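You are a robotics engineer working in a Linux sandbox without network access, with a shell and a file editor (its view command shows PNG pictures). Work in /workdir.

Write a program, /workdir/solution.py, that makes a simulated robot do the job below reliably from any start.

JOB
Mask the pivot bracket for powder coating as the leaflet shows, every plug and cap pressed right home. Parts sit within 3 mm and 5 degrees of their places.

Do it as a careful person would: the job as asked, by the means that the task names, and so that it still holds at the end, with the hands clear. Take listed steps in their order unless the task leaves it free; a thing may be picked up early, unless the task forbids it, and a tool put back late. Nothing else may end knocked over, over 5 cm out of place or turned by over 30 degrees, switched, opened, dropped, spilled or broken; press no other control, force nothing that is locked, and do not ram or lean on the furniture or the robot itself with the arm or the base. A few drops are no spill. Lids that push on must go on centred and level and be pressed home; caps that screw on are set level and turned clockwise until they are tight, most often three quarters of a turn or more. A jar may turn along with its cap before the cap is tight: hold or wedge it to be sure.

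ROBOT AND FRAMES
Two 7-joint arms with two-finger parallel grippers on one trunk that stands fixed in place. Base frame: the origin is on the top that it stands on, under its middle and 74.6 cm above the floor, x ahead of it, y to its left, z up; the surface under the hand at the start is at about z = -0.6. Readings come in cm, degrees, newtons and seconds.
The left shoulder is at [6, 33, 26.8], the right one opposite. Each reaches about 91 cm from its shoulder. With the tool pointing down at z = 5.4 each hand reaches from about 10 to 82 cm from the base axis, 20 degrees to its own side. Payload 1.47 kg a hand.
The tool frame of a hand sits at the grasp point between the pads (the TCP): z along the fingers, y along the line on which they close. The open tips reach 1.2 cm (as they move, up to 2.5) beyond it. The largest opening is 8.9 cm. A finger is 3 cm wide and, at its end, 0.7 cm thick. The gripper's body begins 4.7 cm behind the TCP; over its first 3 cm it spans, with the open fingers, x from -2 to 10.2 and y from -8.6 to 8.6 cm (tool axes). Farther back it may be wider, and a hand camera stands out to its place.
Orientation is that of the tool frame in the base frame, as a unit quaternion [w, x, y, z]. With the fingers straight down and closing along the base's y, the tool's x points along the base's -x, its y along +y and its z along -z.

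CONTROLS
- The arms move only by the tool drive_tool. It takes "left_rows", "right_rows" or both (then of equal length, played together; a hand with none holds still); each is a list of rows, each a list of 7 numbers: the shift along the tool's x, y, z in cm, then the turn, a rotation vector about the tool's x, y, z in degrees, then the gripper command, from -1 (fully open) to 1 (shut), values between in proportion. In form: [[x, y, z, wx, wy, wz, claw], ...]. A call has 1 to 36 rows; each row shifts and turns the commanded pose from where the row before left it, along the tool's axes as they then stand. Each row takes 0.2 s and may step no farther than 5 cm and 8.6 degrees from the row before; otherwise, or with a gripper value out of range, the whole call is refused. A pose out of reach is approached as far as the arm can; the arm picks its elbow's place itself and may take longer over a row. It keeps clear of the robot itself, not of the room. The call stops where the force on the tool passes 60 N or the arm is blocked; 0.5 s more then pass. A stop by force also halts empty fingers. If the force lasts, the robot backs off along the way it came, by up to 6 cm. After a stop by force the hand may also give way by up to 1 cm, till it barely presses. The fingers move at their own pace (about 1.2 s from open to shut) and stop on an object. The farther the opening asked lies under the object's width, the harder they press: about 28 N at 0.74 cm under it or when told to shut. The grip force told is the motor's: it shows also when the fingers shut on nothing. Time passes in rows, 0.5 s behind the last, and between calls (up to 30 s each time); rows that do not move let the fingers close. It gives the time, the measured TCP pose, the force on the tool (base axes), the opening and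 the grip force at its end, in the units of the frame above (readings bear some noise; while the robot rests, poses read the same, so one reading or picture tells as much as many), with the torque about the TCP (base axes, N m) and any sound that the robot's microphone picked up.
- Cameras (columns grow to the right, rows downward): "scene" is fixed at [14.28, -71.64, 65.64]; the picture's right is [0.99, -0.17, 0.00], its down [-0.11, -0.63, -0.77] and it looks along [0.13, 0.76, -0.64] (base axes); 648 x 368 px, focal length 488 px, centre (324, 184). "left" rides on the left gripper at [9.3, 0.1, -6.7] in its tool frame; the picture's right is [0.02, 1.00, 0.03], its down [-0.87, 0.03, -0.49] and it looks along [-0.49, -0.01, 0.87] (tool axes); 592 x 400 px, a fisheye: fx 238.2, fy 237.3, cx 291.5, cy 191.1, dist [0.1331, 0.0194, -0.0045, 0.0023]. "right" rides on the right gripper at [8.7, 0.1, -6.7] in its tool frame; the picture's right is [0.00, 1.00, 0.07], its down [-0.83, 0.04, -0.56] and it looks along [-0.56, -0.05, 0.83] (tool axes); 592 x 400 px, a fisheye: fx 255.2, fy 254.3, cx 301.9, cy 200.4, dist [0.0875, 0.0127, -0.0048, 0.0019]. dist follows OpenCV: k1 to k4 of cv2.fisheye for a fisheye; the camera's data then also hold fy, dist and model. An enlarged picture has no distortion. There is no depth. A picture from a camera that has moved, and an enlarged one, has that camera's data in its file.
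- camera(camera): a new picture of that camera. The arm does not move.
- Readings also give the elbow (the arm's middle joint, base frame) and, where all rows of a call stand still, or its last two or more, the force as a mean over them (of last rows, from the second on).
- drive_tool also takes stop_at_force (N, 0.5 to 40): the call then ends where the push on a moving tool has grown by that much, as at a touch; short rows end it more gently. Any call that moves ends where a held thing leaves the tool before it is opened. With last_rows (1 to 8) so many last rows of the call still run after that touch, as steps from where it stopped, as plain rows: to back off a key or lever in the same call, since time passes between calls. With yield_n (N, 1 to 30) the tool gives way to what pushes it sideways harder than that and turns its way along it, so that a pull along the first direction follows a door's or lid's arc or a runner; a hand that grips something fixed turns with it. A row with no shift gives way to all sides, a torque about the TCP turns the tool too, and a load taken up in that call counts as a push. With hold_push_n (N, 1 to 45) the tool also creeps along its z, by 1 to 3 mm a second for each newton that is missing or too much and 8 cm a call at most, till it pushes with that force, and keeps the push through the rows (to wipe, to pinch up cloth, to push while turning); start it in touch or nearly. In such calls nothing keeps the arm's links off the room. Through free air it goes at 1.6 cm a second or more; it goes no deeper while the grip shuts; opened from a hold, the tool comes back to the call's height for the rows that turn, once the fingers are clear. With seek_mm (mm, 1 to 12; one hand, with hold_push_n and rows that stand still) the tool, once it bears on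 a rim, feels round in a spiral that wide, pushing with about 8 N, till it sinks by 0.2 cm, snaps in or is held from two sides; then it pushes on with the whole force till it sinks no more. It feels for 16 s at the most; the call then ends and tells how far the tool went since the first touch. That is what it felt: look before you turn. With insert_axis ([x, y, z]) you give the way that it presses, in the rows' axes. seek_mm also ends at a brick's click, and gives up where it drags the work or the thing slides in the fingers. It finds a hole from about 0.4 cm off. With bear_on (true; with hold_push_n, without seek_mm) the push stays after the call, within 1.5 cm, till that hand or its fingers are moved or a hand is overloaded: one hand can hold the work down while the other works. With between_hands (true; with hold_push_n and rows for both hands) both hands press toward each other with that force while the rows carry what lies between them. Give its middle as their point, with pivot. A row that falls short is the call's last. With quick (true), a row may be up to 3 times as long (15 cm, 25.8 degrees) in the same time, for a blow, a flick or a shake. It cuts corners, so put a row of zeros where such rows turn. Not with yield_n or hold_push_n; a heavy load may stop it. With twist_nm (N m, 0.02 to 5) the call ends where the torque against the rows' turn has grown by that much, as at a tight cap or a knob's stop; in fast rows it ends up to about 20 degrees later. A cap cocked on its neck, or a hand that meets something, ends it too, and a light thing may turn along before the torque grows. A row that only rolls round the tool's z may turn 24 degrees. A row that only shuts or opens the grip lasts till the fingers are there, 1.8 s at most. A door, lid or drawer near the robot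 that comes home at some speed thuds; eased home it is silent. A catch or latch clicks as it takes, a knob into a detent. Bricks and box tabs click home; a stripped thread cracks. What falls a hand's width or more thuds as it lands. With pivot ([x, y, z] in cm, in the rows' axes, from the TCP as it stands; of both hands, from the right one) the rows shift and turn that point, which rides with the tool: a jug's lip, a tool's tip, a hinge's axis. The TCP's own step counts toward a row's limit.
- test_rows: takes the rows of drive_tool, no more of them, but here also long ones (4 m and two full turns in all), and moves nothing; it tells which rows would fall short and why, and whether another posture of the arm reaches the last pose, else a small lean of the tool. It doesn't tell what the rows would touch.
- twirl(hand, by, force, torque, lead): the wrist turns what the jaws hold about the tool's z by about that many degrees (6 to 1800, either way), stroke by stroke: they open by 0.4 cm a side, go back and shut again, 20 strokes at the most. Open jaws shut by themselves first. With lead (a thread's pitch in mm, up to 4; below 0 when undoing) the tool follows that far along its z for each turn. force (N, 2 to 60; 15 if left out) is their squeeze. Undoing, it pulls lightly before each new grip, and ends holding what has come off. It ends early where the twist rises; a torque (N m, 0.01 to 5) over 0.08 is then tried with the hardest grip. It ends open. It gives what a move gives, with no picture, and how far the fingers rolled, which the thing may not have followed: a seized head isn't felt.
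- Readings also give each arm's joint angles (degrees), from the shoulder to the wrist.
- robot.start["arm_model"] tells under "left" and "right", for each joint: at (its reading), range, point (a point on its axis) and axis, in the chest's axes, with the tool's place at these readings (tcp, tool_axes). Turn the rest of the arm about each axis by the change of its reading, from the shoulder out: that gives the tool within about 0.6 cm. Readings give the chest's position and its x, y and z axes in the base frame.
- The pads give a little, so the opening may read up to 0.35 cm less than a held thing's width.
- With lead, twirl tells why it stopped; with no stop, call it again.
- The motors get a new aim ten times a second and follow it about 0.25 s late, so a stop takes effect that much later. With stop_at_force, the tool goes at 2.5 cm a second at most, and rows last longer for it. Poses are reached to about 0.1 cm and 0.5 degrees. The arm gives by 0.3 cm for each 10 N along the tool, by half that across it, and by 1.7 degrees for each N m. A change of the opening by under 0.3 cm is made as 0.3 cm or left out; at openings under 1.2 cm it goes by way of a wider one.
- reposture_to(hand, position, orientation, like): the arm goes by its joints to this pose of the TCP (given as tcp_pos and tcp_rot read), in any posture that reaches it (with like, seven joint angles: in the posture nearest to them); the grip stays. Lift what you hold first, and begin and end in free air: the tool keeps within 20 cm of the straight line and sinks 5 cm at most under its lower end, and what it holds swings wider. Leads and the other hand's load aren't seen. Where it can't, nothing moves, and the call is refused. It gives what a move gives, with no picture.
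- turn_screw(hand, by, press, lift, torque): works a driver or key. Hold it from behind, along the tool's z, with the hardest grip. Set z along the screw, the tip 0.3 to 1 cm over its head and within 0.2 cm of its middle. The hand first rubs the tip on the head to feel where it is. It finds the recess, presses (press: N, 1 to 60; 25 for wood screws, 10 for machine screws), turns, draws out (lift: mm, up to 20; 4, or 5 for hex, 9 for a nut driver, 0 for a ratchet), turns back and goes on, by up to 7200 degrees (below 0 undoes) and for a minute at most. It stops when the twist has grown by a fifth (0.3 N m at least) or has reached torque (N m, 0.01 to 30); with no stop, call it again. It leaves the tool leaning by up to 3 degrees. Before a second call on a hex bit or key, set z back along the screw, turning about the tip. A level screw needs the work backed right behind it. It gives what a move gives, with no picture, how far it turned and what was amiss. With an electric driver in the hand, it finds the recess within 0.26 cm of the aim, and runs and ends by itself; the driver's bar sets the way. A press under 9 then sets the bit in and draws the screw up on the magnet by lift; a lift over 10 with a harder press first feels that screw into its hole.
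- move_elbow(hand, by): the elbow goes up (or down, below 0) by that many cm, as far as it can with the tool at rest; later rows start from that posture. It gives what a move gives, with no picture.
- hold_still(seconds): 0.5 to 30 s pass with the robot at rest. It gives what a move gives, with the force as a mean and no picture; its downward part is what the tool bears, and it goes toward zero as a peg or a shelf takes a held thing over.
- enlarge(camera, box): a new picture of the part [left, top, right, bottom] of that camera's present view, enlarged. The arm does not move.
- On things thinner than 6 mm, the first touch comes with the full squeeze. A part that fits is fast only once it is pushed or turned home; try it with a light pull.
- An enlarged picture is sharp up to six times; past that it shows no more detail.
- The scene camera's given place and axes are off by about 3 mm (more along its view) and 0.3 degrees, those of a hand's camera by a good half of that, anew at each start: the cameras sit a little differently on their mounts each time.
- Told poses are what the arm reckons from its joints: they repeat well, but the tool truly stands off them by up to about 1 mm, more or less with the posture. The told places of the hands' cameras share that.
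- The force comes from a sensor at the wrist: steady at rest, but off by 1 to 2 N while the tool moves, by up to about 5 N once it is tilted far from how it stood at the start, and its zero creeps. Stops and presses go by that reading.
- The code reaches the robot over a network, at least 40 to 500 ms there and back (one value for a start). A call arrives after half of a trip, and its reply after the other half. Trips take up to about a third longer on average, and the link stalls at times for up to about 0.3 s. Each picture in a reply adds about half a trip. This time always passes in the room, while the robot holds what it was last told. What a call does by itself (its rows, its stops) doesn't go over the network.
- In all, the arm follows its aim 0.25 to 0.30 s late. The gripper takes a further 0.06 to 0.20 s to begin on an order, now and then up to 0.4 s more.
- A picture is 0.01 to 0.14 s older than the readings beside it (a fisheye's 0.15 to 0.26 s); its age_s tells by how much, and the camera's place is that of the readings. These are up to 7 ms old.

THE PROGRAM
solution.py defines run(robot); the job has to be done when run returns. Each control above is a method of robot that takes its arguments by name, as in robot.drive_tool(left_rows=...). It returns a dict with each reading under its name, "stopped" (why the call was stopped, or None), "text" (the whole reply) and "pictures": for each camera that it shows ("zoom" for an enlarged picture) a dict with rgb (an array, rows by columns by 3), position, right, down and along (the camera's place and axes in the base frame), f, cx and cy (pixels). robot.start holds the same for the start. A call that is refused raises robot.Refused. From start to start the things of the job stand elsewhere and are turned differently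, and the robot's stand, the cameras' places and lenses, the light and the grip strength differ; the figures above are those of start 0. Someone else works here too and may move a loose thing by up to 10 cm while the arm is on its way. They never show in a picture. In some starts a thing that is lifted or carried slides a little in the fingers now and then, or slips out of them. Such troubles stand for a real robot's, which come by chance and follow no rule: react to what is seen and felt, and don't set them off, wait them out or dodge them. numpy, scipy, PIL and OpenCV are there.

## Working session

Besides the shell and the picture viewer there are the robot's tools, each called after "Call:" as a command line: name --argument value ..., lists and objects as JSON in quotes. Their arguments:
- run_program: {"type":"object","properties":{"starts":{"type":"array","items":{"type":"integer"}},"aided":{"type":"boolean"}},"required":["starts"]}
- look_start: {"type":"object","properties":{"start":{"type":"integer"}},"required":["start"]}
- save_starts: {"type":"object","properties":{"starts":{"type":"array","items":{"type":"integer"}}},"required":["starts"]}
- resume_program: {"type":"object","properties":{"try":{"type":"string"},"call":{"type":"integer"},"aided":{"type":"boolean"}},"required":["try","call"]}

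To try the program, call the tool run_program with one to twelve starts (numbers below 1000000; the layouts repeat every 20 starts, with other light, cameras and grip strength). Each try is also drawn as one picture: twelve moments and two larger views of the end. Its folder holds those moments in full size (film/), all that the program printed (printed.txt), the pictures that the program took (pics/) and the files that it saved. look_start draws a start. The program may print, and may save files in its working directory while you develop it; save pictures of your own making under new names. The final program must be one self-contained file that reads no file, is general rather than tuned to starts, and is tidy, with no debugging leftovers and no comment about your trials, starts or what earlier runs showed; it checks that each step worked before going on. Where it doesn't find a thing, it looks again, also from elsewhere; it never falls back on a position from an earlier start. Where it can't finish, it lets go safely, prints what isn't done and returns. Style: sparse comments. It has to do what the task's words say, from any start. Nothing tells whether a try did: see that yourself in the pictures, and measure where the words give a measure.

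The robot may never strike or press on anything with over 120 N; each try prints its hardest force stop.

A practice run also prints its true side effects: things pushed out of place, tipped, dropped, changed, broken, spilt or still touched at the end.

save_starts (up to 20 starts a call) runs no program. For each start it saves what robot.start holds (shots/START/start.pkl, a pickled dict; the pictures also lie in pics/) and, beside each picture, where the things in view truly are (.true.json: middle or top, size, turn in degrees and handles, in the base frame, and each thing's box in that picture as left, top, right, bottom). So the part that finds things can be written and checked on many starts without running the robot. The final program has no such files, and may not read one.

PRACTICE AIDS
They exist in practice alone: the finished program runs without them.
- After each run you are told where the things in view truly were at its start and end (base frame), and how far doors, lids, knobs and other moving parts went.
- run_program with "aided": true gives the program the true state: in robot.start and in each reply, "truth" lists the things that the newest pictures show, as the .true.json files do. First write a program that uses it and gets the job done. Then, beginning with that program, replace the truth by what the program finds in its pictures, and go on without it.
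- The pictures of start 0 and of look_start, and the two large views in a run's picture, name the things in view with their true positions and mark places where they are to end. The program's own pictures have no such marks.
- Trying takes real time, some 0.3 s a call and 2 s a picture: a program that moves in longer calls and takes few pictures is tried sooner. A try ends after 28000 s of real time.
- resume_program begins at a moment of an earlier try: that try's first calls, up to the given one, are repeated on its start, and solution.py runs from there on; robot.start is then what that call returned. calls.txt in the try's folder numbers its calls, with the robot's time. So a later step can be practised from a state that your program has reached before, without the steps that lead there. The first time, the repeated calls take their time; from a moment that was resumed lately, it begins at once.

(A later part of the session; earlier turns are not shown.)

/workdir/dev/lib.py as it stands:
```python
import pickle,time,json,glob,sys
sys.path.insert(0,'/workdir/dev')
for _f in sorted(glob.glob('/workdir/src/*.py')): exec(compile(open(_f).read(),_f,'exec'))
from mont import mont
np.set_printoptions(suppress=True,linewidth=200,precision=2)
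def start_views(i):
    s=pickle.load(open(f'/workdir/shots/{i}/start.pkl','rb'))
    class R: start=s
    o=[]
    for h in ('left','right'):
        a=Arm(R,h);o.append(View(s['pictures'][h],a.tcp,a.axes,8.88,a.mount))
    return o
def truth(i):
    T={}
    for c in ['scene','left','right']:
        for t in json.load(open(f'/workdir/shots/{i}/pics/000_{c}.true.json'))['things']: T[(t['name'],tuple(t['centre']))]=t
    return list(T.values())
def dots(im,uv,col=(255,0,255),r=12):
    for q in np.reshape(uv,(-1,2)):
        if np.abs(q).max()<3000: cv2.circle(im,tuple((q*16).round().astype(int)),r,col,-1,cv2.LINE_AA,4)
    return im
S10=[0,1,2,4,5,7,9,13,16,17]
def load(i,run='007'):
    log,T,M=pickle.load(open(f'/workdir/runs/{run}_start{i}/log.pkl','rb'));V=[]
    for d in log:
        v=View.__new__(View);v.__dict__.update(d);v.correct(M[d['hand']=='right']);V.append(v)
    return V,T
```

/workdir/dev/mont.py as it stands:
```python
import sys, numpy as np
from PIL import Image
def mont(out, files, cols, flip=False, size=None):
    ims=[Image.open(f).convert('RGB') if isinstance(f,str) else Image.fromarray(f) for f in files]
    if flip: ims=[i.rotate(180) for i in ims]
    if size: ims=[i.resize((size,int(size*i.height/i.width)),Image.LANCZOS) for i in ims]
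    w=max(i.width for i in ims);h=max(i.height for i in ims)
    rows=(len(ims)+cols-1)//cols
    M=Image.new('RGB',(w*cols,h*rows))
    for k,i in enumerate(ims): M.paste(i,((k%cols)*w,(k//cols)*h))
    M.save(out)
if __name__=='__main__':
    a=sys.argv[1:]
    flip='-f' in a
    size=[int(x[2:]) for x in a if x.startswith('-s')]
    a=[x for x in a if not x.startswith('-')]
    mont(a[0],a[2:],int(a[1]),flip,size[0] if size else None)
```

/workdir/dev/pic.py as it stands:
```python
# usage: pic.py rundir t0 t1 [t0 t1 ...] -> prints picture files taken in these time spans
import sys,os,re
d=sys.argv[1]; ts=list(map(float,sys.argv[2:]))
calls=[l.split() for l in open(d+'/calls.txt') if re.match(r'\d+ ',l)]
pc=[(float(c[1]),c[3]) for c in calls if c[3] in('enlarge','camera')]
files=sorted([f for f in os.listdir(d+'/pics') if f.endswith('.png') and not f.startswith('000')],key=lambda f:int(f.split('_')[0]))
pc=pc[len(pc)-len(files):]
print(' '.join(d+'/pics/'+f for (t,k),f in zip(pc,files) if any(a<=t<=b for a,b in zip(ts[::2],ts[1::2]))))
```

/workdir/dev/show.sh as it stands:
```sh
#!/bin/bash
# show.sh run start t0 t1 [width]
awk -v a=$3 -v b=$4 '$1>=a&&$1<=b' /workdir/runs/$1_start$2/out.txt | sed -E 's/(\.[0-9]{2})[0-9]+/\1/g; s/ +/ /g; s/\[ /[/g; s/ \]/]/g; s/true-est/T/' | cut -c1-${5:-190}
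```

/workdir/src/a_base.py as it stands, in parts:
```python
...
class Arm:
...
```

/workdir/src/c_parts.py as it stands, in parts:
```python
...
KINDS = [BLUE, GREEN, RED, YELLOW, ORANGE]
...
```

View /tmp/m.png

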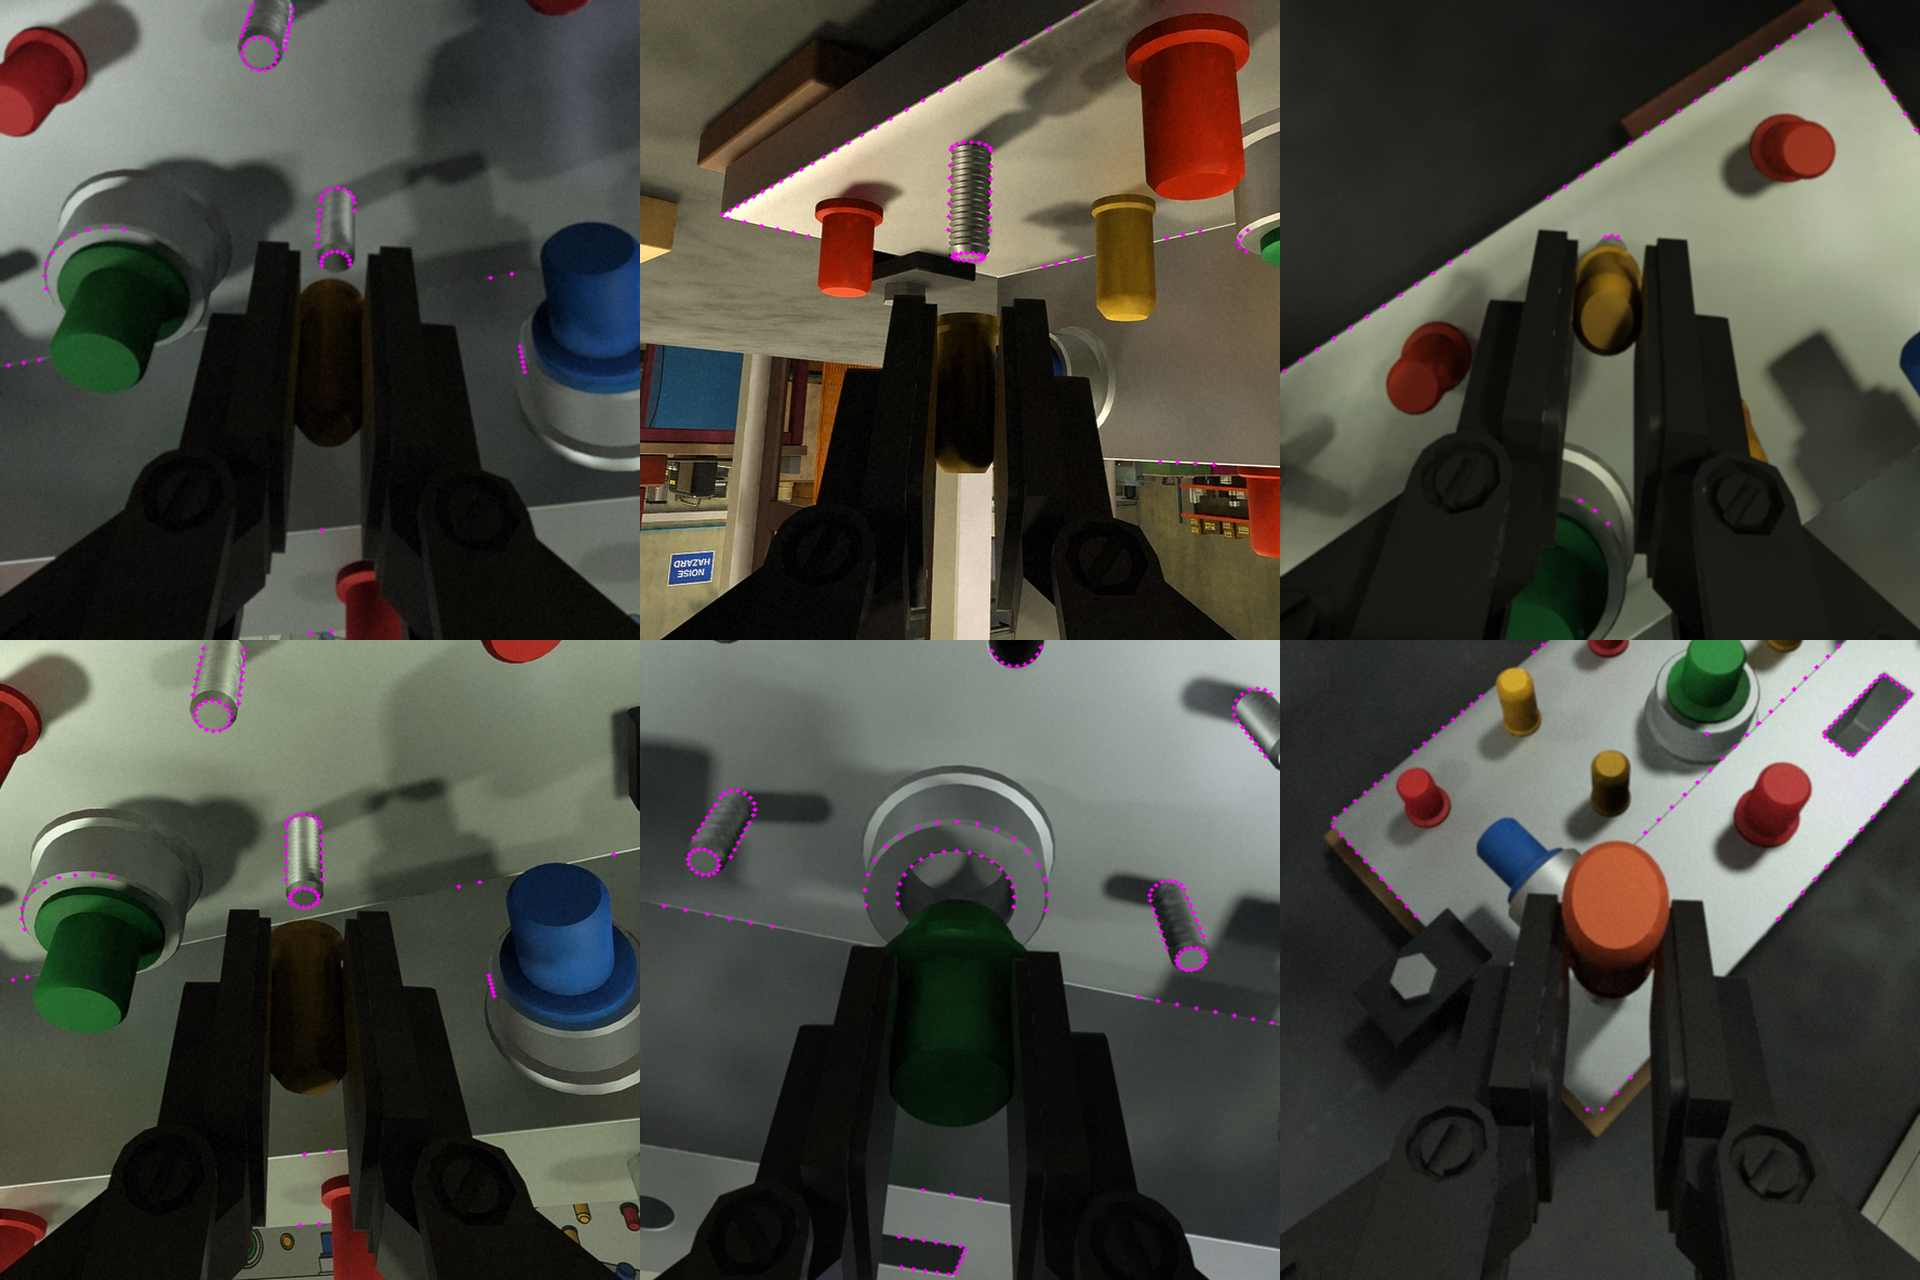

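```bash
cd /workdir && dev/show.sh 019 12 385 430 200 | tail -9; echo; dev/show.sh 019 11 265 330 200 | head -16; echo; grep -n "FIT <small" runs/019_start3/out.txt | tail -1; dev/show.sh 019 9 95 150 200|head -14; echo; dev/show.sh 019 9 795 822 200;  dev/show.sh 019 13 686 730 200;  dev/show.sh 019 9 1275 1300 200
```

```text
 392 plan seat <small plug [15.33 16.89 1.43] tilt 0 h 58 s0.92> T [-0.03 -0.09 -0.03] tilt 0 -> (0.28 <H 1.3 2.2> ([15.23 17.06 4.01] 300 -10)) 0s
 409 picked [0.53 0. 2.48] lean 10 w 1.28 15.4 T [0.15 -0.1 -0.03] tilt 0
 413 inspect < yaw -120 tilt -10 dheld [0.06 0.01 0.06] dlean 0.5 s0.74 dframe [-0.02 0. 0.01] w 1.28 15.5 T [-0.01 -0.03 0.1] tilt 0
 420 push 5 0.36/4 0.29/10 lat [0.03 -0.03 -0.] 3N
 421 slid [-0.13 0.08 -0.1] tilt err 2 F [-0.2 -1.1 10.5] 1.28 16.1
 422 push 17 0.07/11 0.03/13 lat [0.03 -0.02 -0.01] 1N
 427 seated False T [-1.9 9.92 -0.02] tilt 0
 429 seated False T [-1.9 9.92 -0.02] tilt 0
 429 MISS in press : the part is not on its seat | [34.05 -16.72 18.18] -140.99 0 [21.3 29.4 48.3 95.9 -24.1 65.4 -65.] 3.0 0.0 ['press']

 274 push 12 0.45/5 0.44/11 0.42/15 lat [-0. -0. 0.03] 3N
 276 PRESSED <side port [1.1 -9.6]> T [0.06 -0.03 -0.07] tilt 90
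 276 FIT <large plug [31.17 42.92 2.25] tilt 0 h -72 s0.87>
 284 looked left [0, 1, 5, 4, 2] 3s
 284 plan seat <large plug [31.15 42.88 2.25] tilt 0 h 46 s0.90> T [-0.05 0.02 0.05] tilt 0 -> (0.12 <H 2.0 2.9> ([31.15 42.88 4.74] 315 0)) 0s
 306 picked [-0.02 -0. 2.53] lean -0 w 1.91 20.5 T [-0.04 -0.02 0.01] tilt 0
 313 slid [0.04 -0.06 0.49] tilt err -0 F [-0.7 -0.2 0.] 1.96 20.8
 313 inspect < yaw -180 tilt 0 dheld [0.21 0.01 0.22] dlean -4.9 s0.76 dframe [0.01 -0.01 -0.02] w 1.96 20.8 T [0.19 -0.03 -0.26] tilt 0
 317 slid [0.05 -0.05 0.4] tilt err 5 F [-0.4 -0.2 0.1] 1.96 21.7
 317 inspect < yaw -180 tilt 5 dheld [-0.02 0.06 -0.01] dlean 0.5 s0.79 dframe [0.05 0.02 -0.06] w 1.96 21.7 T [0.14 -0.07 -0.19] tilt 5
 323 push 5 0.65/3 0.60/11 lat [-0.01 -0.01 -0.] 3N
 327 inspect < yaw -180 tilt 5 dheld [-0.01 -0.02 -0.] dlean 0.2 s0.77 dframe [0.02 0.02 -0.04] w 1.96 21.4 T [0.11 -0.01 -0.19] tilt 5

89: 482 FIT <small plug [42.04 50.    0.49] tilt 96 h 25 s0.00>
 100 picked [-1.72 0. 2.43] lean -60 w 1.56 18.2 T [0.03 0.05 0.06] tilt 0
 105 inspect < yaw -150 tilt -30 dheld [-0.17 -0.04 -0.2] dlean -7.3 s0.53 dframe [0.01 0.01 0.01] w 1.56 19.3 T [-0.03 0.08 -0.23] tilt 90
 107 slid [-0.05 0.04 -0.02] tilt err -7 F [-0.2 0.2 0.2] 1.56 19.1
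 107 inspect < yaw -150 tilt -23 dheld [0.15 0.08 0.18] dlean 7.8 s0.71 dframe [-0.01 0.04 -0.02] w 1.56 19.1 T [-0.03 -0.02 0.07] tilt 83
 109 slid [-0.14 0.04 0.07] tilt err 0 F [-0.1 0.2 -0.1] 1.56 19.9
 109 inspect < yaw -150 tilt -30 dheld [-0.01 -0. -0.] dlean 0.7 s0.68 dframe [0.04 -0.01 -0.01] w 1.56 19.9 T [0.06 0.05 0.03] tilt 90
 114 push 5 0.37/5 lat [-0. -0.04 -0.] 2N
 117 push 17 0.27/8 0.16/13 -0.09/12 lat [-0.01 0.07 -0.02] 2N
 121 ! ['heard: snap'] F [-22. -13.5 0.1]
 121 push 46 0.68/18 0.63/23 0.57/28 0.14/26 lat [-0. 0.06 -0.01] 1N
 135 push 12 0.39/6 0.38/13 lat [0. 0.07 0.02] 4N
 136 PRESSED <side port [1.1 9.6]> T [0.08 0.12 0.06] tilt 90
 136 FIT <medium plug [26.8 25.34 1.65] tilt 0 h 120 s0.77>
 142 looked left [1, 1, 5, 4, 3] 2s

 800 ! ['heard: snap'] F [-2.8 3.3 18.7]
 800 push 50 1.59/7 1.55/13 1.43/16 1.10/16 0.82/17 0.51/19 lat [0.21 -0.04 -0.] 4N
 802 PRESSED <stud [0. 5.]> T [0.28 0.11 0.1] tilt 1
 802 FIT <thin cap [41.74 -46.5 2.49] tilt 2 h -87 s0.79>
 808 looked right [0, 0, 1, 3, 2] 3s
 808 plan seat <thin cap [41.68 -46.4 2.68] tilt 2 h -42 s0.79> T [0.12 0. -0.08] tilt 0 -> (0.22 <H 1.3 2.2> ([41.68 -46.4 4.35] 60 -10)) 2s
 821 MISS in pick : the fingers met something | [41.88 -46.37 4.88] 59.72 -9.97 [-7.2 5.3 -9.7 144.6 -16.2 33.5 -62.8] 2.2 0.1 ['pick']
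 688 ! ['heard: snap'] F [1. 0.7 20.3]
 688 push 50 0.74/8 0.73/15 0.62/17 0.45/19 lat [0.08 -0.07 -0.] 2N
 690 PRESSED <stud [0. 5.]> T [-0.04 -0.06 -0.02] tilt 0
 690 FIT <thin cap [35.28 -39.82 2.04] tilt 0 h -166 s0.61>
 697 looked right [0, 0, 0, 2, 2] 2s
 697 plan seat <thin cap [35.25 -39.82 2.24] tilt 1 h 109 s0.72> T [0.05 -0.08 -0.04] tilt 0 -> (0.70 <H 1.3 2.2> ([35.25 -39.82 3.98] 60 0)) 0s
 706 MISS in pick : the fingers met something | [35.31 -39.91 4.35] 60.10 0.0 [-3.9 -8.9 -10.2 163.2 -3.6 25.7 -70.9] 2.2 0.0 ['pick']
 709 FIT <thin cap [39.89 -35.79 1.51] tilt 92 h -99 s0.61>
 713 looked right [0, 0, 0, 2, 2] 2s
 713 plan seat <thin cap [39.9 -35.74 1.49] tilt 94 h -97 s0.57> T [0. -0.06 0.01] tilt 89 -> None 0s
 713 plan free <thin cap [39.9 -35.74 1.49] tilt 94 h -97 s0.57> T [0. -0.06 0.01] tilt 89 -> (3.97 <H 2.8 3.7> ([40.89 -35.85 3.28] -6.81 0)) 0s
 728 ! [] stopped in row 4 (right hand): the held thing left the tool; the commanded pose is now the F [-0.7 0.1 0.8]
 728 MISS in pick : stopped in row 4 (right hand): the held thing left the tool; the commanded pose is now the measured one | [40.86 -35.85 4.71] -4.12 -0.11 [-7.9 -1.1 3.3 153.6 0.1 27.6 -0.7] 2.28 0
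 730 FIT <thin cap [35.32 -39.76 2.31] tilt 2 h -141 s0.81>
1277 PRESSED <pin [5.2 10.5]> T [0.1 0.07 0.11] tilt 1
1277 FIT <wide cap [39.57 -34.13 1.95] tilt 87 h -83 s0.71>
1283 looked right [0, 0, 1, 1, 2] 2s
1283 plan seat <wide cap [39.67 -34.1 2.12] tilt 90 h -84 s0.85> T [0.03 0. -0.02] tilt 89 -> (3.11 <H 1.9 2.8> ([39.53 -32.91 3.86] -83.61 55)) 0s
1299 MISS in pick : the fingers met something | [39.58 -32.81 4.84] -83.32 55.00 [42.2 15.9 -13.3 142.8 -53.8 62.7 155.6] 3.0 0.0 ['pick']
```

```bash
cd /workdir && python3 dev/mont.py /tmp/m.png 4 -s480 $(python3 dev/pic.py runs/019_start9 806 820 1281 1298) $(python3 dev/pic.py runs/019_start13 695 705) $(python3 dev/pic.py runs/019_start12 424 430); dev/show.sh 019 3 482 530 200 | head -12; dev/show.sh 019 12 430 500 200 | grep -E "FIT|plan"; grep -n -A12 "^[0-9]* 42[12]" runs/019_start12/calls.txt | head -14 | cut -c1-150
```

```text
 482 laid <small plug [42.04 50. 0.49] tilt 96 h 25 s0.00>
 482 FIT <small plug [42.04 50. 0.49] tilt 96 h 25 s0.00>
 486 looked left [1, 0, 1, 5, 2] 0s
 486 plan seat <small plug [42.08 49.98 0.55] tilt 96 h 25 s0.92> T [0.02 0.02 0.05] tilt 96 -> (6.47 <H 1.3 2.2> ([40.09 49.05 2.52] 25.12 55)) 0s
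 498 picked [-0.36 -0. 2.89] lean 41 w 1.29 21.0 T [-0.04 -0.05 0.13] tilt 96
 506 inspect < yaw -150 tilt -41 dheld [-0. -0.07 0.02] dlean -2.2 s0.68 dframe [0.02 0.04 -0.05] w 1.29 21.3 T [-0.17 -0.14 -0.01] tilt 2
 510 push 5 0.71/6 lat [-0.01 -0.03 0.01] 1N
 512 inspect < yaw -150 tilt -41 dheld [0. 0.01 0.03] dlean 0.0 s0.72 dframe [-0.06 -0.03 -0.09] w 1.29 21.3 T [-0.16 -0.04 0.06] tilt 2
 517 push 5 0.61/6 lat [0.01 -0.06 -0.01] 1N
 519 inspect < yaw -150 tilt -41 dheld [-0.01 -0. 0.01] dlean 0.1 s0.74 dframe [-0.03 -0.01 -0.1] w 1.29 21.5 T [-0.16 -0.09 0.] tilt 2
 522 slid [0.08 -0.14 0.06] tilt err -1 F [-0.2 0.2 -0.1] 1.29 21.2
 523 push 5 0.63/6 lat [-0.01 -0.02 0.01] 1N
 432 FIT <small plug [37.36 14.47 -0.05] tilt 96 h -162 s0.41>
 437 plan seat <small plug [37.36 14.44 -0.05] tilt 96 h -162 s0.91> T [-0.06 -0.04 -0.05] tilt 96 -> (4.46 <H 1.3 2.2> ([39.44 15.14 1.81] -161.51 60)) 0s
 490 FIT <small plug [18.71 32.62 -0.05] tilt 96 h 168 s0.89>
 498 plan seat <small plug [18.75 32.61 -0.05] tilt 96 h 167 s0.91> T [0.05 -0.01 -0.05] tilt 96 -> None 0s
 498 plan free <small plug [18.75 32.61 -0.05] tilt 96 h 167 s0.91> T [0.05 -0.01 -0.05] tilt 96 -> None 0s
381:381 421.3 s drive_tool
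382:382 422.2 s drive_tool
383-383 423.2 s drive_tool
384-384 424.5 s drive_tool
385-385 425.4 s drive_tool
386-386 425.6 s test_rows
387-387 427.3 s drive_tool
388-388 427.5 s enlarge
389-389 427.8 s test_rows
390-390 429.4 s drive_tool
391-391 429.6 s enlarge
392-392 430.6 s drive_tool
393-393 432.1 s drive_tool
394-394 432.3 s test_rows
```

View /tmp/m.png

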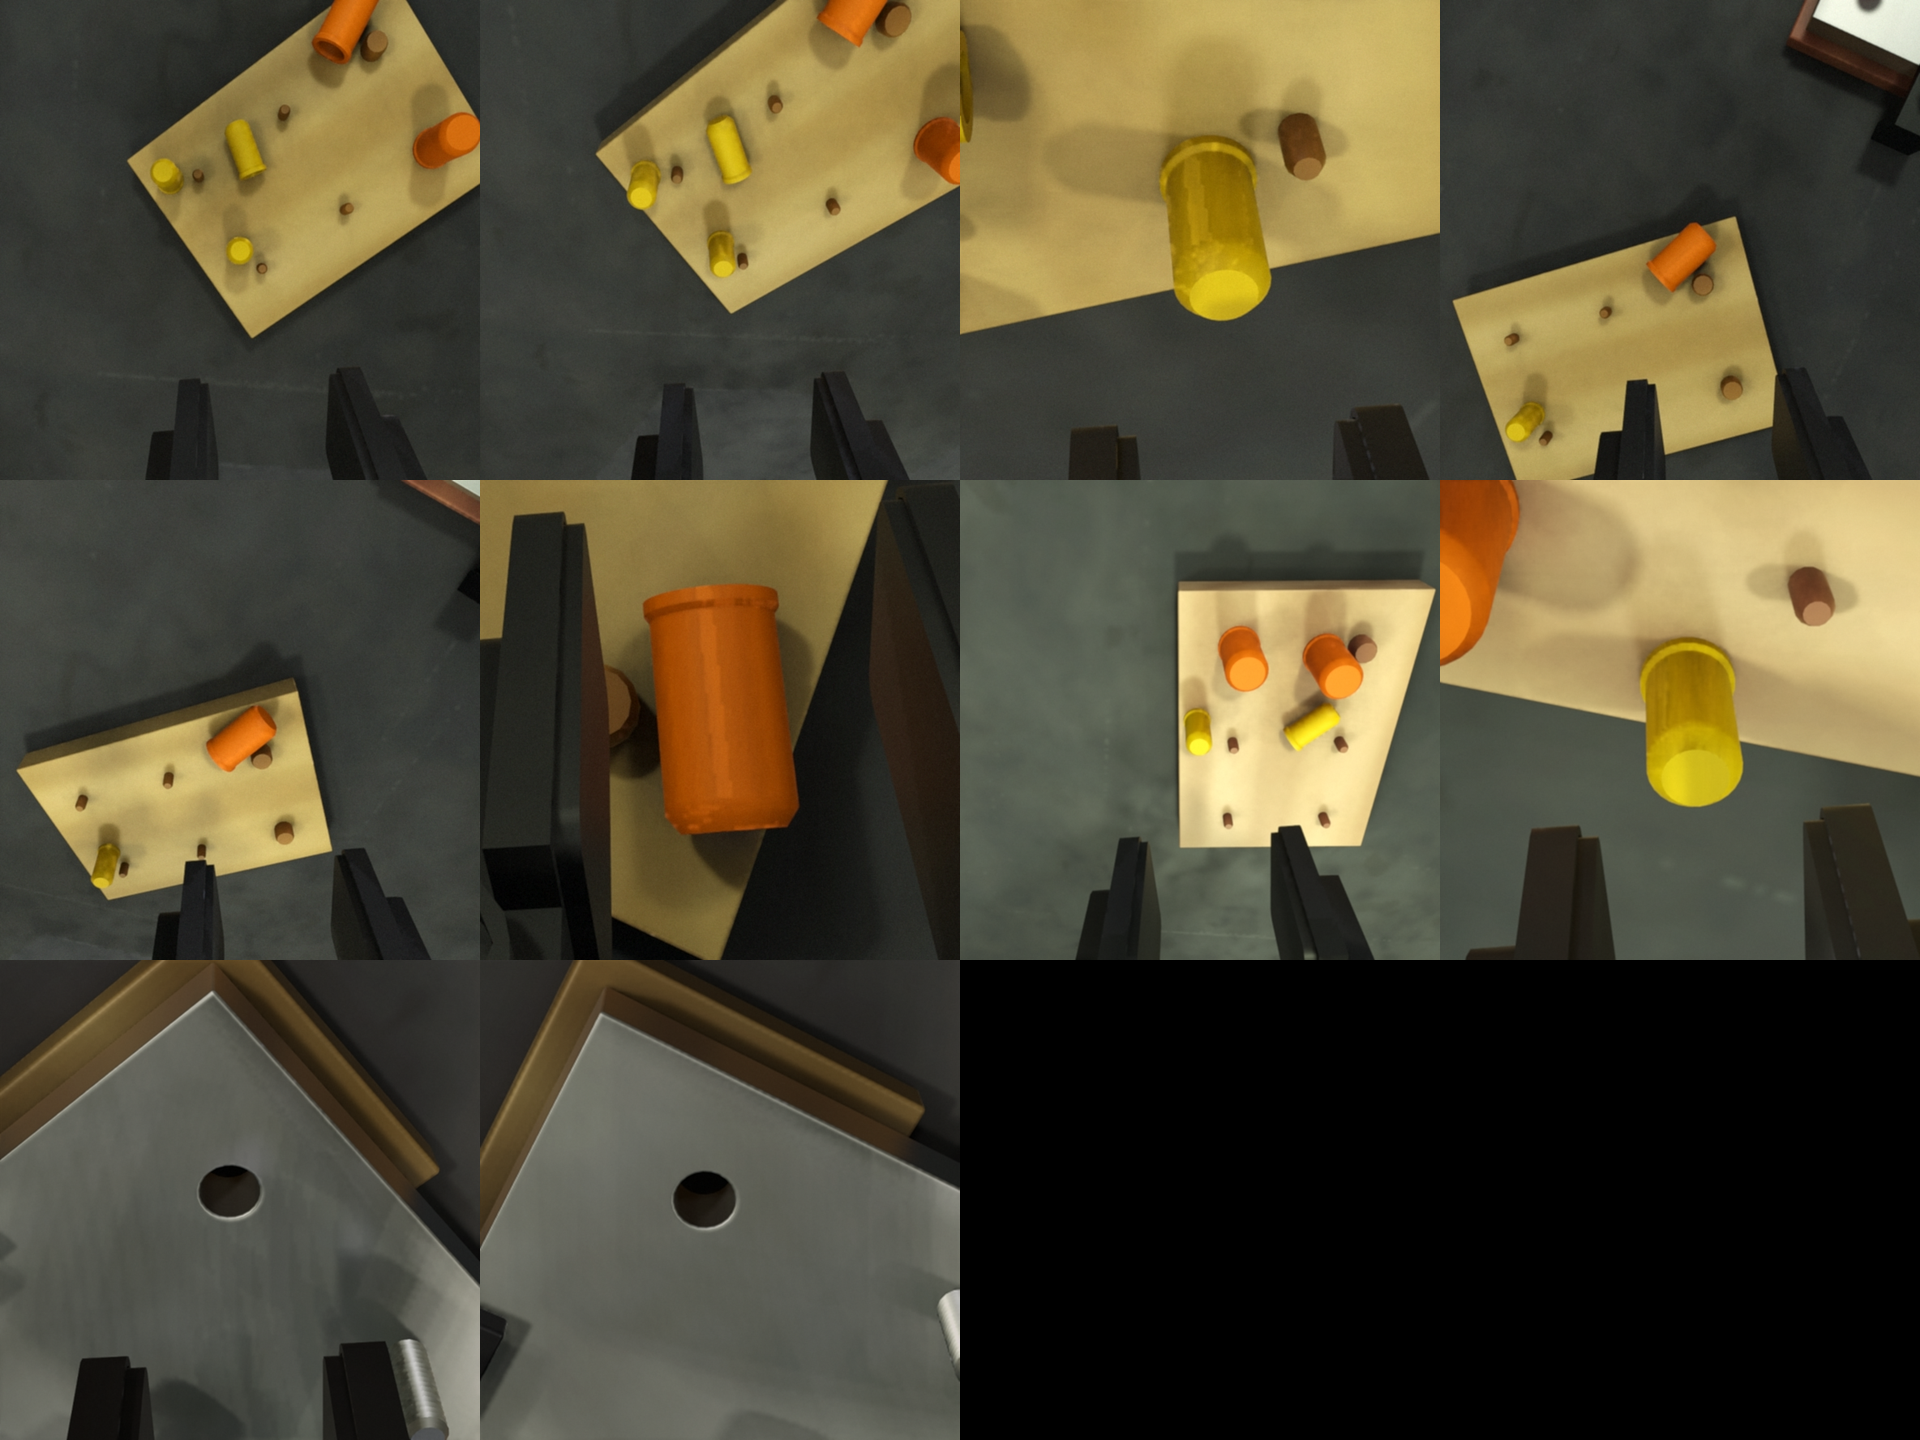

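```bash
cd /workdir && cat >> dev/lib.py <<'E'
import types
sys.modules['sol']=sys.modules[__name__]
def noplan(f):
    b,p,side=pickle.load(open(f,'rb'));K={k.name:k for k in KINDS}
    for q in b.parts+[p]+[s.local for s in b.seats]+b.seats: q.kind=K[q.kind.name]
    return b,p,side
def fake_arm(i,side):
    s=pickle.load(open(f'/workdir/shots/{i%20}/start.pkl','rb'))
    class R: start=s
    a=Arm(R,side);a.can=lambda poses:True;return a
E
cat > dev/t17.py <<'E'
from lib import *
for i in (9,13,11,12):
    print(i,[(t['name'],t['centre'],t['size'],t.get('yaw',t.get('turn'))) for t in truth(i) if 'masking' not in t['name'] and 'bracket' not in t['name']])
for f in sorted(glob.glob('/workdir/runs/019_start*/noplan*')):
    b,p,s=noplan(f);print(f[18:],s,p.kind.name,p.centre,p.axis,[(fr.origin[:2],fr.yaw) for fr in b.boards.values()])
E
cd dev; python3 t17.py | cut -c1-420 | awk '{k=$3$5$6} !(k in s){s[k];print}' | head -40; grep stock ../runs/019_start{9,13}/out.txt | cut -c1-200 | head -3
```

```text
9 [('leaflet', [59.5, 3.8, 12.7], [42.0, 19.3, 26.5], -62.0), ('plug board', [22.3, 22.3, 0.3], [16.4, 16.4, 1.8], -56.0)]
13 [('leaflet', [57.4, -5.2, 12.3], [42.0, 19.3, 26.5], -68.0), ('peg board', [39.9, -37.5, 0.5], [16.4, 12.0, 2.8], -48.0)]
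11 [('leaflet', [56.3, 4.6, 13.3], [42.0, 19.3, 26.5], -86.0), ('plug board', [28.5, 35.6, 0.9], [16.4, 16.4, 1.8], -65.0)]
12 [('leaflet', [62.6, -10.5, 12.4], [42.0, 19.3, 26.5], -76.0), ('plug board', [20.8, 16.9, 0.0], [16.4, 16.4, 1.8], -88.0)]
start11/noplan0775.pkl right thin cap [ 30.44 -30.53   3.  ] [0.05 0.04 1.  ] [(array([28.53, 35.69]), np.float64(25.3125)), (array([26.56, 34.66]), np.float64(294.75))]
start11/noplan0998.pkl right thin cap [ 20.42 -31.65   2.75] [0.05 0.02 1.  ] [(array([28.53, 35.69]), np.float64(25.3125)), (array([26.56, 34.66]), np.float64(294.75))]
start11/noplan1207.pkl right wide cap [ 24.6  -18.81   3.22] [-0.05  0.02  1.  ] [(array([28.25, 35.78]), np.float64(24.1875)), (array([27.31, 37.75]), np.float64(204.75))]
start11/noplan1297.pkl left wide cap [ 24.59 -18.75   3.09] [-0.05 -0.01  1.  ] [(array([28.25, 35.78]), np.float64(24.1875)), (array([27.31, 37.75]), np.float64(204.75))]
start11/noplan1308.pkl left wide cap [ 24.58 -18.86   3.37] [-0.05 -0.02  1.  ] [(array([28.25, 35.78]), np.float64(24.1875)), (array([27.31, 37.75]), np.float64(204.75))]
start11/noplan1322.pkl right wide cap [ 24.55 -18.85   3.27] [-0.05  0.02  1.  ] [(array([28.25, 35.78]), np.float64(24.1875)), (array([27.31, 37.75]), np.float64(204.75))]
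start12/noplan0497.pkl left small plug [18.75 32.61 -0.05] [-0.97  0.22  0.1 ] [(array([20.94, 17.03]), np.float64(91.6875)), (array([ 37.53, -36.78]), np.float64(106.875))]
start12/noplan0506.pkl left small plug [18.74 32.63 -0.05] [-0.97  0.21  0.1 ] [(array([20.94, 17.03]), np.float64(91.6875)), (array([ 37.53, -36.78]), np.float64(106.875))]
start12/noplan0515.pkl left small plug [18.75 32.65 -0.05] [-0.97  0.21  0.1 ] [(array([20.94, 17.03]), np.float64(91.6875)), (array([ 37.53, -36.78]), np.float64(106.875))]
start12/noplan0524.pkl left small plug [18.76 32.66 -0.05] [-0.97  0.21  0.1 ] [(array([20.94, 17.03]), np.float64(91.6875)), (array([ 37.53, -36.78]), np.float64(106.875))]
start12/noplan0532.pkl left small plug [18.77 32.66 -0.05] [-0.97  0.21  0.1 ] [(array([20.94, 17.03]), np.float64(91.6875)), (array([ 37.53, -36.78]), np.float64(106.875))]
start12/noplan1027.pkl right thin cap [ 40.52 -16.13   2.28] [-0.99 -0.1  -0.  ] [(array([20.38, 16.94]), np.float64(1.125)), (array([ 37.53, -36.69]), np.float64(286.875))]
start12/noplan1040.pkl right thin cap [ 41.12 -10.22   2.18] [-1.   -0.09  0.  ] [(array([20.38, 16.94]), np.float64(1.125)), (array([ 37.53, -36.69]), np.float64(286.875))]
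start12/noplan1052.pkl right thin cap [40.83 -8.78  2.17] [-0.94 -0.33  0.  ] [(array([20.38, 16.94]), np.float64(1.125)), (array([ 37.53, -36.69]), np.float64(286.875))]
start9/noplan0499.pkl left small plug [ 4.92 11.03  0.17] [-0.4  -0.91  0.1 ] [(array([22.25, 22.28]), np.float64(124.3125)), (array([23.56, 20.41]), np.float64(214.875))]
start9/noplan0513.pkl right small plug [ 4.88 10.98  0.18] [-0.4  -0.91  0.1 ] [(array([22.25, 22.28]), np.float64(124.3125)), (array([23.56, 20.41]), np.float64(214.875))]
start9/noplan0545.pkl right small plug [ 4.94 11.    0.18] [-0.4  -0.91  0.1 ] [(array([22.25, 22.28]), np.float64(124.3125)), (array([23.56, 20.41]), np.float64(214.875))]
start9/noplan0565.pkl left small plug [ 4.89 10.98  0.17] [-0.4  -0.91  0.1 ] [(array([22.25, 22.28]), np.float64(124.3125)), (array([23.56, 20.41]), np.float64(214.875))]
start9/noplan1031.pkl right thin cap [ 41.74 -46.36   2.38] [-0.04  0.03  1.  ] [(array([22.53, 22.09]), np.float64(35.4375)), (array([19.91, 20.97]), np.float64(303.75))]
start9/noplan1040.pkl right thin cap [ 41.77 -46.39   2.34] [0.04 0.04 1.  ] [(array([22.53, 22.09]), np.float64(35.4375)), (array([19.91, 20.97]), np.float64(303.75))]
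start9/noplan1047.pkl right thin cap [ 41.76 -46.39   2.16] [0.04 0.03 1.  ] [(array([22.53, 22.09]), np.float64(35.4375)), (array([19.91, 20.97]), np.float64(303.75))]
start9/noplan1208.pkl right wide cap [ 47.09 -36.22   2.48] [-0.01  0.01  1.  ] [(array([21.69, 22.28]), np.float64(33.75)), (array([24.31, 23.69]), np.float64(303.75))]
../runs/019_start9/out.txt:  66 stock (<F [21.78 22.19 -0.64] 34.3> <F [19.91 20.88 -0.64] 303.8>) <F [50.85 -0.66 -0.64] 27.5> <F [38.09 50.62 -0.64] 31.2> [2, 1, 5, 4, 2] 9s
../runs/019_start9/out.txt: 582 stock (<F [21.88 22.38 -0.64] 34.9> <F [19.91 21.06 -0.64] 304.3>) <F [51.03 -0.85 -0.64] 27.2> <F [38.   50.53 -0.64] 33.1> [0, 0, 1, 4, 3] 11s
../runs/019_start9/out.txt: 621 stock (<F [21.69 22.28 -0.65] 33.8> <F [24.41 23.5  -0.65] 125.4>) <F [50.85 -0.76 -0.65] 27.5> <F [38.28 50.91 -0.65] 33.1> [1, 0, 1, 4, 2] 18s
```

```bash
cd /workdir && grep -m1 stock runs/01[79]_start*/out.txt | cut -c1-120; cat > dev/t17.py <<'E'
from lib import *
for i in range(20):
    print(i,[(t['name'][:4],t['centre'][:2],t.get('yaw',t.get('turn'))) for t in truth(i) if 'board' in t['name']])
E
cd dev; python3 t17.py; cat t8.py | head -30; cd ..; python3 dev/mont.py /tmp/m.png 3 -s640 $(python3 dev/pic.py runs/019_start9 0 66 | tr ' ' '\n' | grep right) $(python3 dev/pic.py runs/019_start11 0 66 | tr ' ' '\n' | grep right) $(python3 dev/pic.py runs/019_start13 0 66 | tr ' ' '\n' | grep right)
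```

```text
runs/017_start0/out.txt:  66 stock (<F [25.53 30.91 -0.61] 34.3> <F [ 26.   -26.28  -0.61] 289.7>) <F [50.77 -0.28 -0.61
runs/017_start1/out.txt:  73 stock (<F [24.03 14.31 -0.17] 51.8> <F [ 30.88 -41.19  -0.17] 90.6>) <F [56.14  3.52 -0.17]
runs/017_start2/out.txt:  61 stock (<F [35.28 27.06 -0.43] 3.9> <F [ 26.75 -33.22  -0.43] 261.6>) <F [ 48.64 -12.77  -0.
runs/017_start3/out.txt:  69 stock (<F [34.81 29.03 -0.21] 9.6> <F [ 19.44 -21.22  -0.21] 264.4>) <F [ 49.28 -11.49  -0.
runs/017_start5/out.txt:  72 stock (<F [38.19 19.66 -0.36] -4.5> <F [ 23.84 -36.69  -0.36] 234.6>) <F [50.75 -4.67 -0.36
runs/017_start6/out.txt:  87 stock (<F [28.91 21.91 -0.81] 38.8> <F [ 18.41 -19.81  -0.81] 257.6>) <F [52.52  4.28 -0.81
runs/019_start10/out.txt:  65 stock (<F [35.38 24.53 -0.33] 75.4> <F [ 37.91 -33.59  -0.33] 260.4>) <F [ 52.87 -12.06  -
runs/019_start11/out.txt:  66 stock (<F [28.44 35.59  0.02] 24.8> <F [26.28 34.56  0.02] 295.3>) <F [46.72  3.89  0.02] 
runs/019_start12/out.txt:  73 stock (<F [20.47 17.12 -0.97] 1.7> <F [ 37.53 -36.78  -0.97] 106.9>) <F [ 53.27 -12.81  -0
runs/019_start13/out.txt:  63 stock (<F [25.53 16.75 -0.97] 58.5> <F [24.41 14.78 -0.97] 329.1>) <F [48.64 -8.57 -0.97] 
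runs/019_start3/out.txt:  67 stock (<F [34.91 29.03 -0.2 ] 9.0> <F [ 19.34 -21.12  -0.2 ] 262.7>) <F [ 49.28 -11.46  -0.
runs/019_start5/out.txt:  73 stock (<F [38.19 19.75 -0.33] 84.9> <F [ 23.94 -36.69  -0.33] 234.6>) <F [50.72 -4.71 -0.33
runs/019_start8/out.txt:  64 stock (<F [30.41 31.19 -0.13] 30.9> <F [28.25 29.88 -0.13] 300.9>) <F [53.98 -1.81 -0.13] 9
runs/019_start9/out.txt:  66 stock (<F [21.78 22.19 -0.64] 34.3> <F [19.91 20.88 -0.64] 303.8>) <F [50.85 -0.66 -0.64] 2
0 [('plug', [25.6, 30.5], -56.0)]
1 [('peg ', [31.0, -41.1], -89.0), ('plug', [24.1, 14.5], -129.0)]
2 [('plug', [35.3, 27.2], -86.0)]
3 [('plug', [34.8, 29.0], -81.0)]
4 [('plug', [21.4, 11.8], -86.0)]
5 [('plug', [38.1, 19.8], -95.0)]
6 [('plug', [29.1, 22.0], -141.0)]
7 [('peg ', [38.9, -36.7], -77.0), ('plug', [20.1, 14.2], -97.0)]
8 [('plug', [30.4, 31.3], -59.0)]
9 [('plug', [22.3, 22.3], -56.0)]
10 [('plug', [35.4, 24.7], -105.0)]
11 [('plug', [28.5, 35.6], -65.0)]
12 [('plug', [20.8, 16.9], -88.0)]
13 [('peg ', [39.9, -37.5], -48.0)]
14 [('plug', [22.6, 21.5], -88.0)]
15 [('plug', [29.4, 12.6], -56.0), ('peg ', [38.5, -39.4], -57.0)]
16 [('plug', [45.3, 33.3], -77.0)]
17 [('peg ', [31.4, -38.3], -80.0)]
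18 [('plug', [26.8, 21.2], -89.0)]
19 [('plug', [35.6, 24.9], -99.0)]
from lib import *
D=pickle.load(open('cache.pkl','rb'))
NAME={k.name.replace(' ',' masking '):k for k in KINDS}
tag=sys.argv[1]
for i in map(int,sys.argv[2:]):
    V,T,b,P=D[i]
    TP=[t for t in T if t['name'] in NAME]
    for n,v in enumerate(V):
        if v.tag!=tag: continue
        t0=time.time();ps=find_parts(v,P[v.hand],b);used=set();s=''
        for t in TP:
            c=np.array(t['centre'])
            m=[p for p in ps if np.linalg.norm((p.centre-c)[:2])<1.2]
            if m:
                p=m[0];used.add(id(p));e=np.linalg.norm(p.centre-c);tl=between(p.axis,-Z)
                bad=p.kind is not NAME[t["name"]] or p.score<0.6
                s+=f" [{t['name'][:4]} as {p.kind.name} e{p.centre-c} tilt {tl:.0f}/{t['tilt']} s{p.score:.2f}]" if bad else "."
            elif v.shows(c+np.array([[2,0,0],[-2,0,0],[0,2,0],[0,-2,0]])).all(): s+=f" MISS {t['name']} {c}"
        for p in ps:
            if id(p) not in used: s+=f' FALSE {p.kind.name} {p.centre} {p.score:.2f}'
        print(i,n,f'{time.time()-t0:.0f}s',s,flush=True)
```

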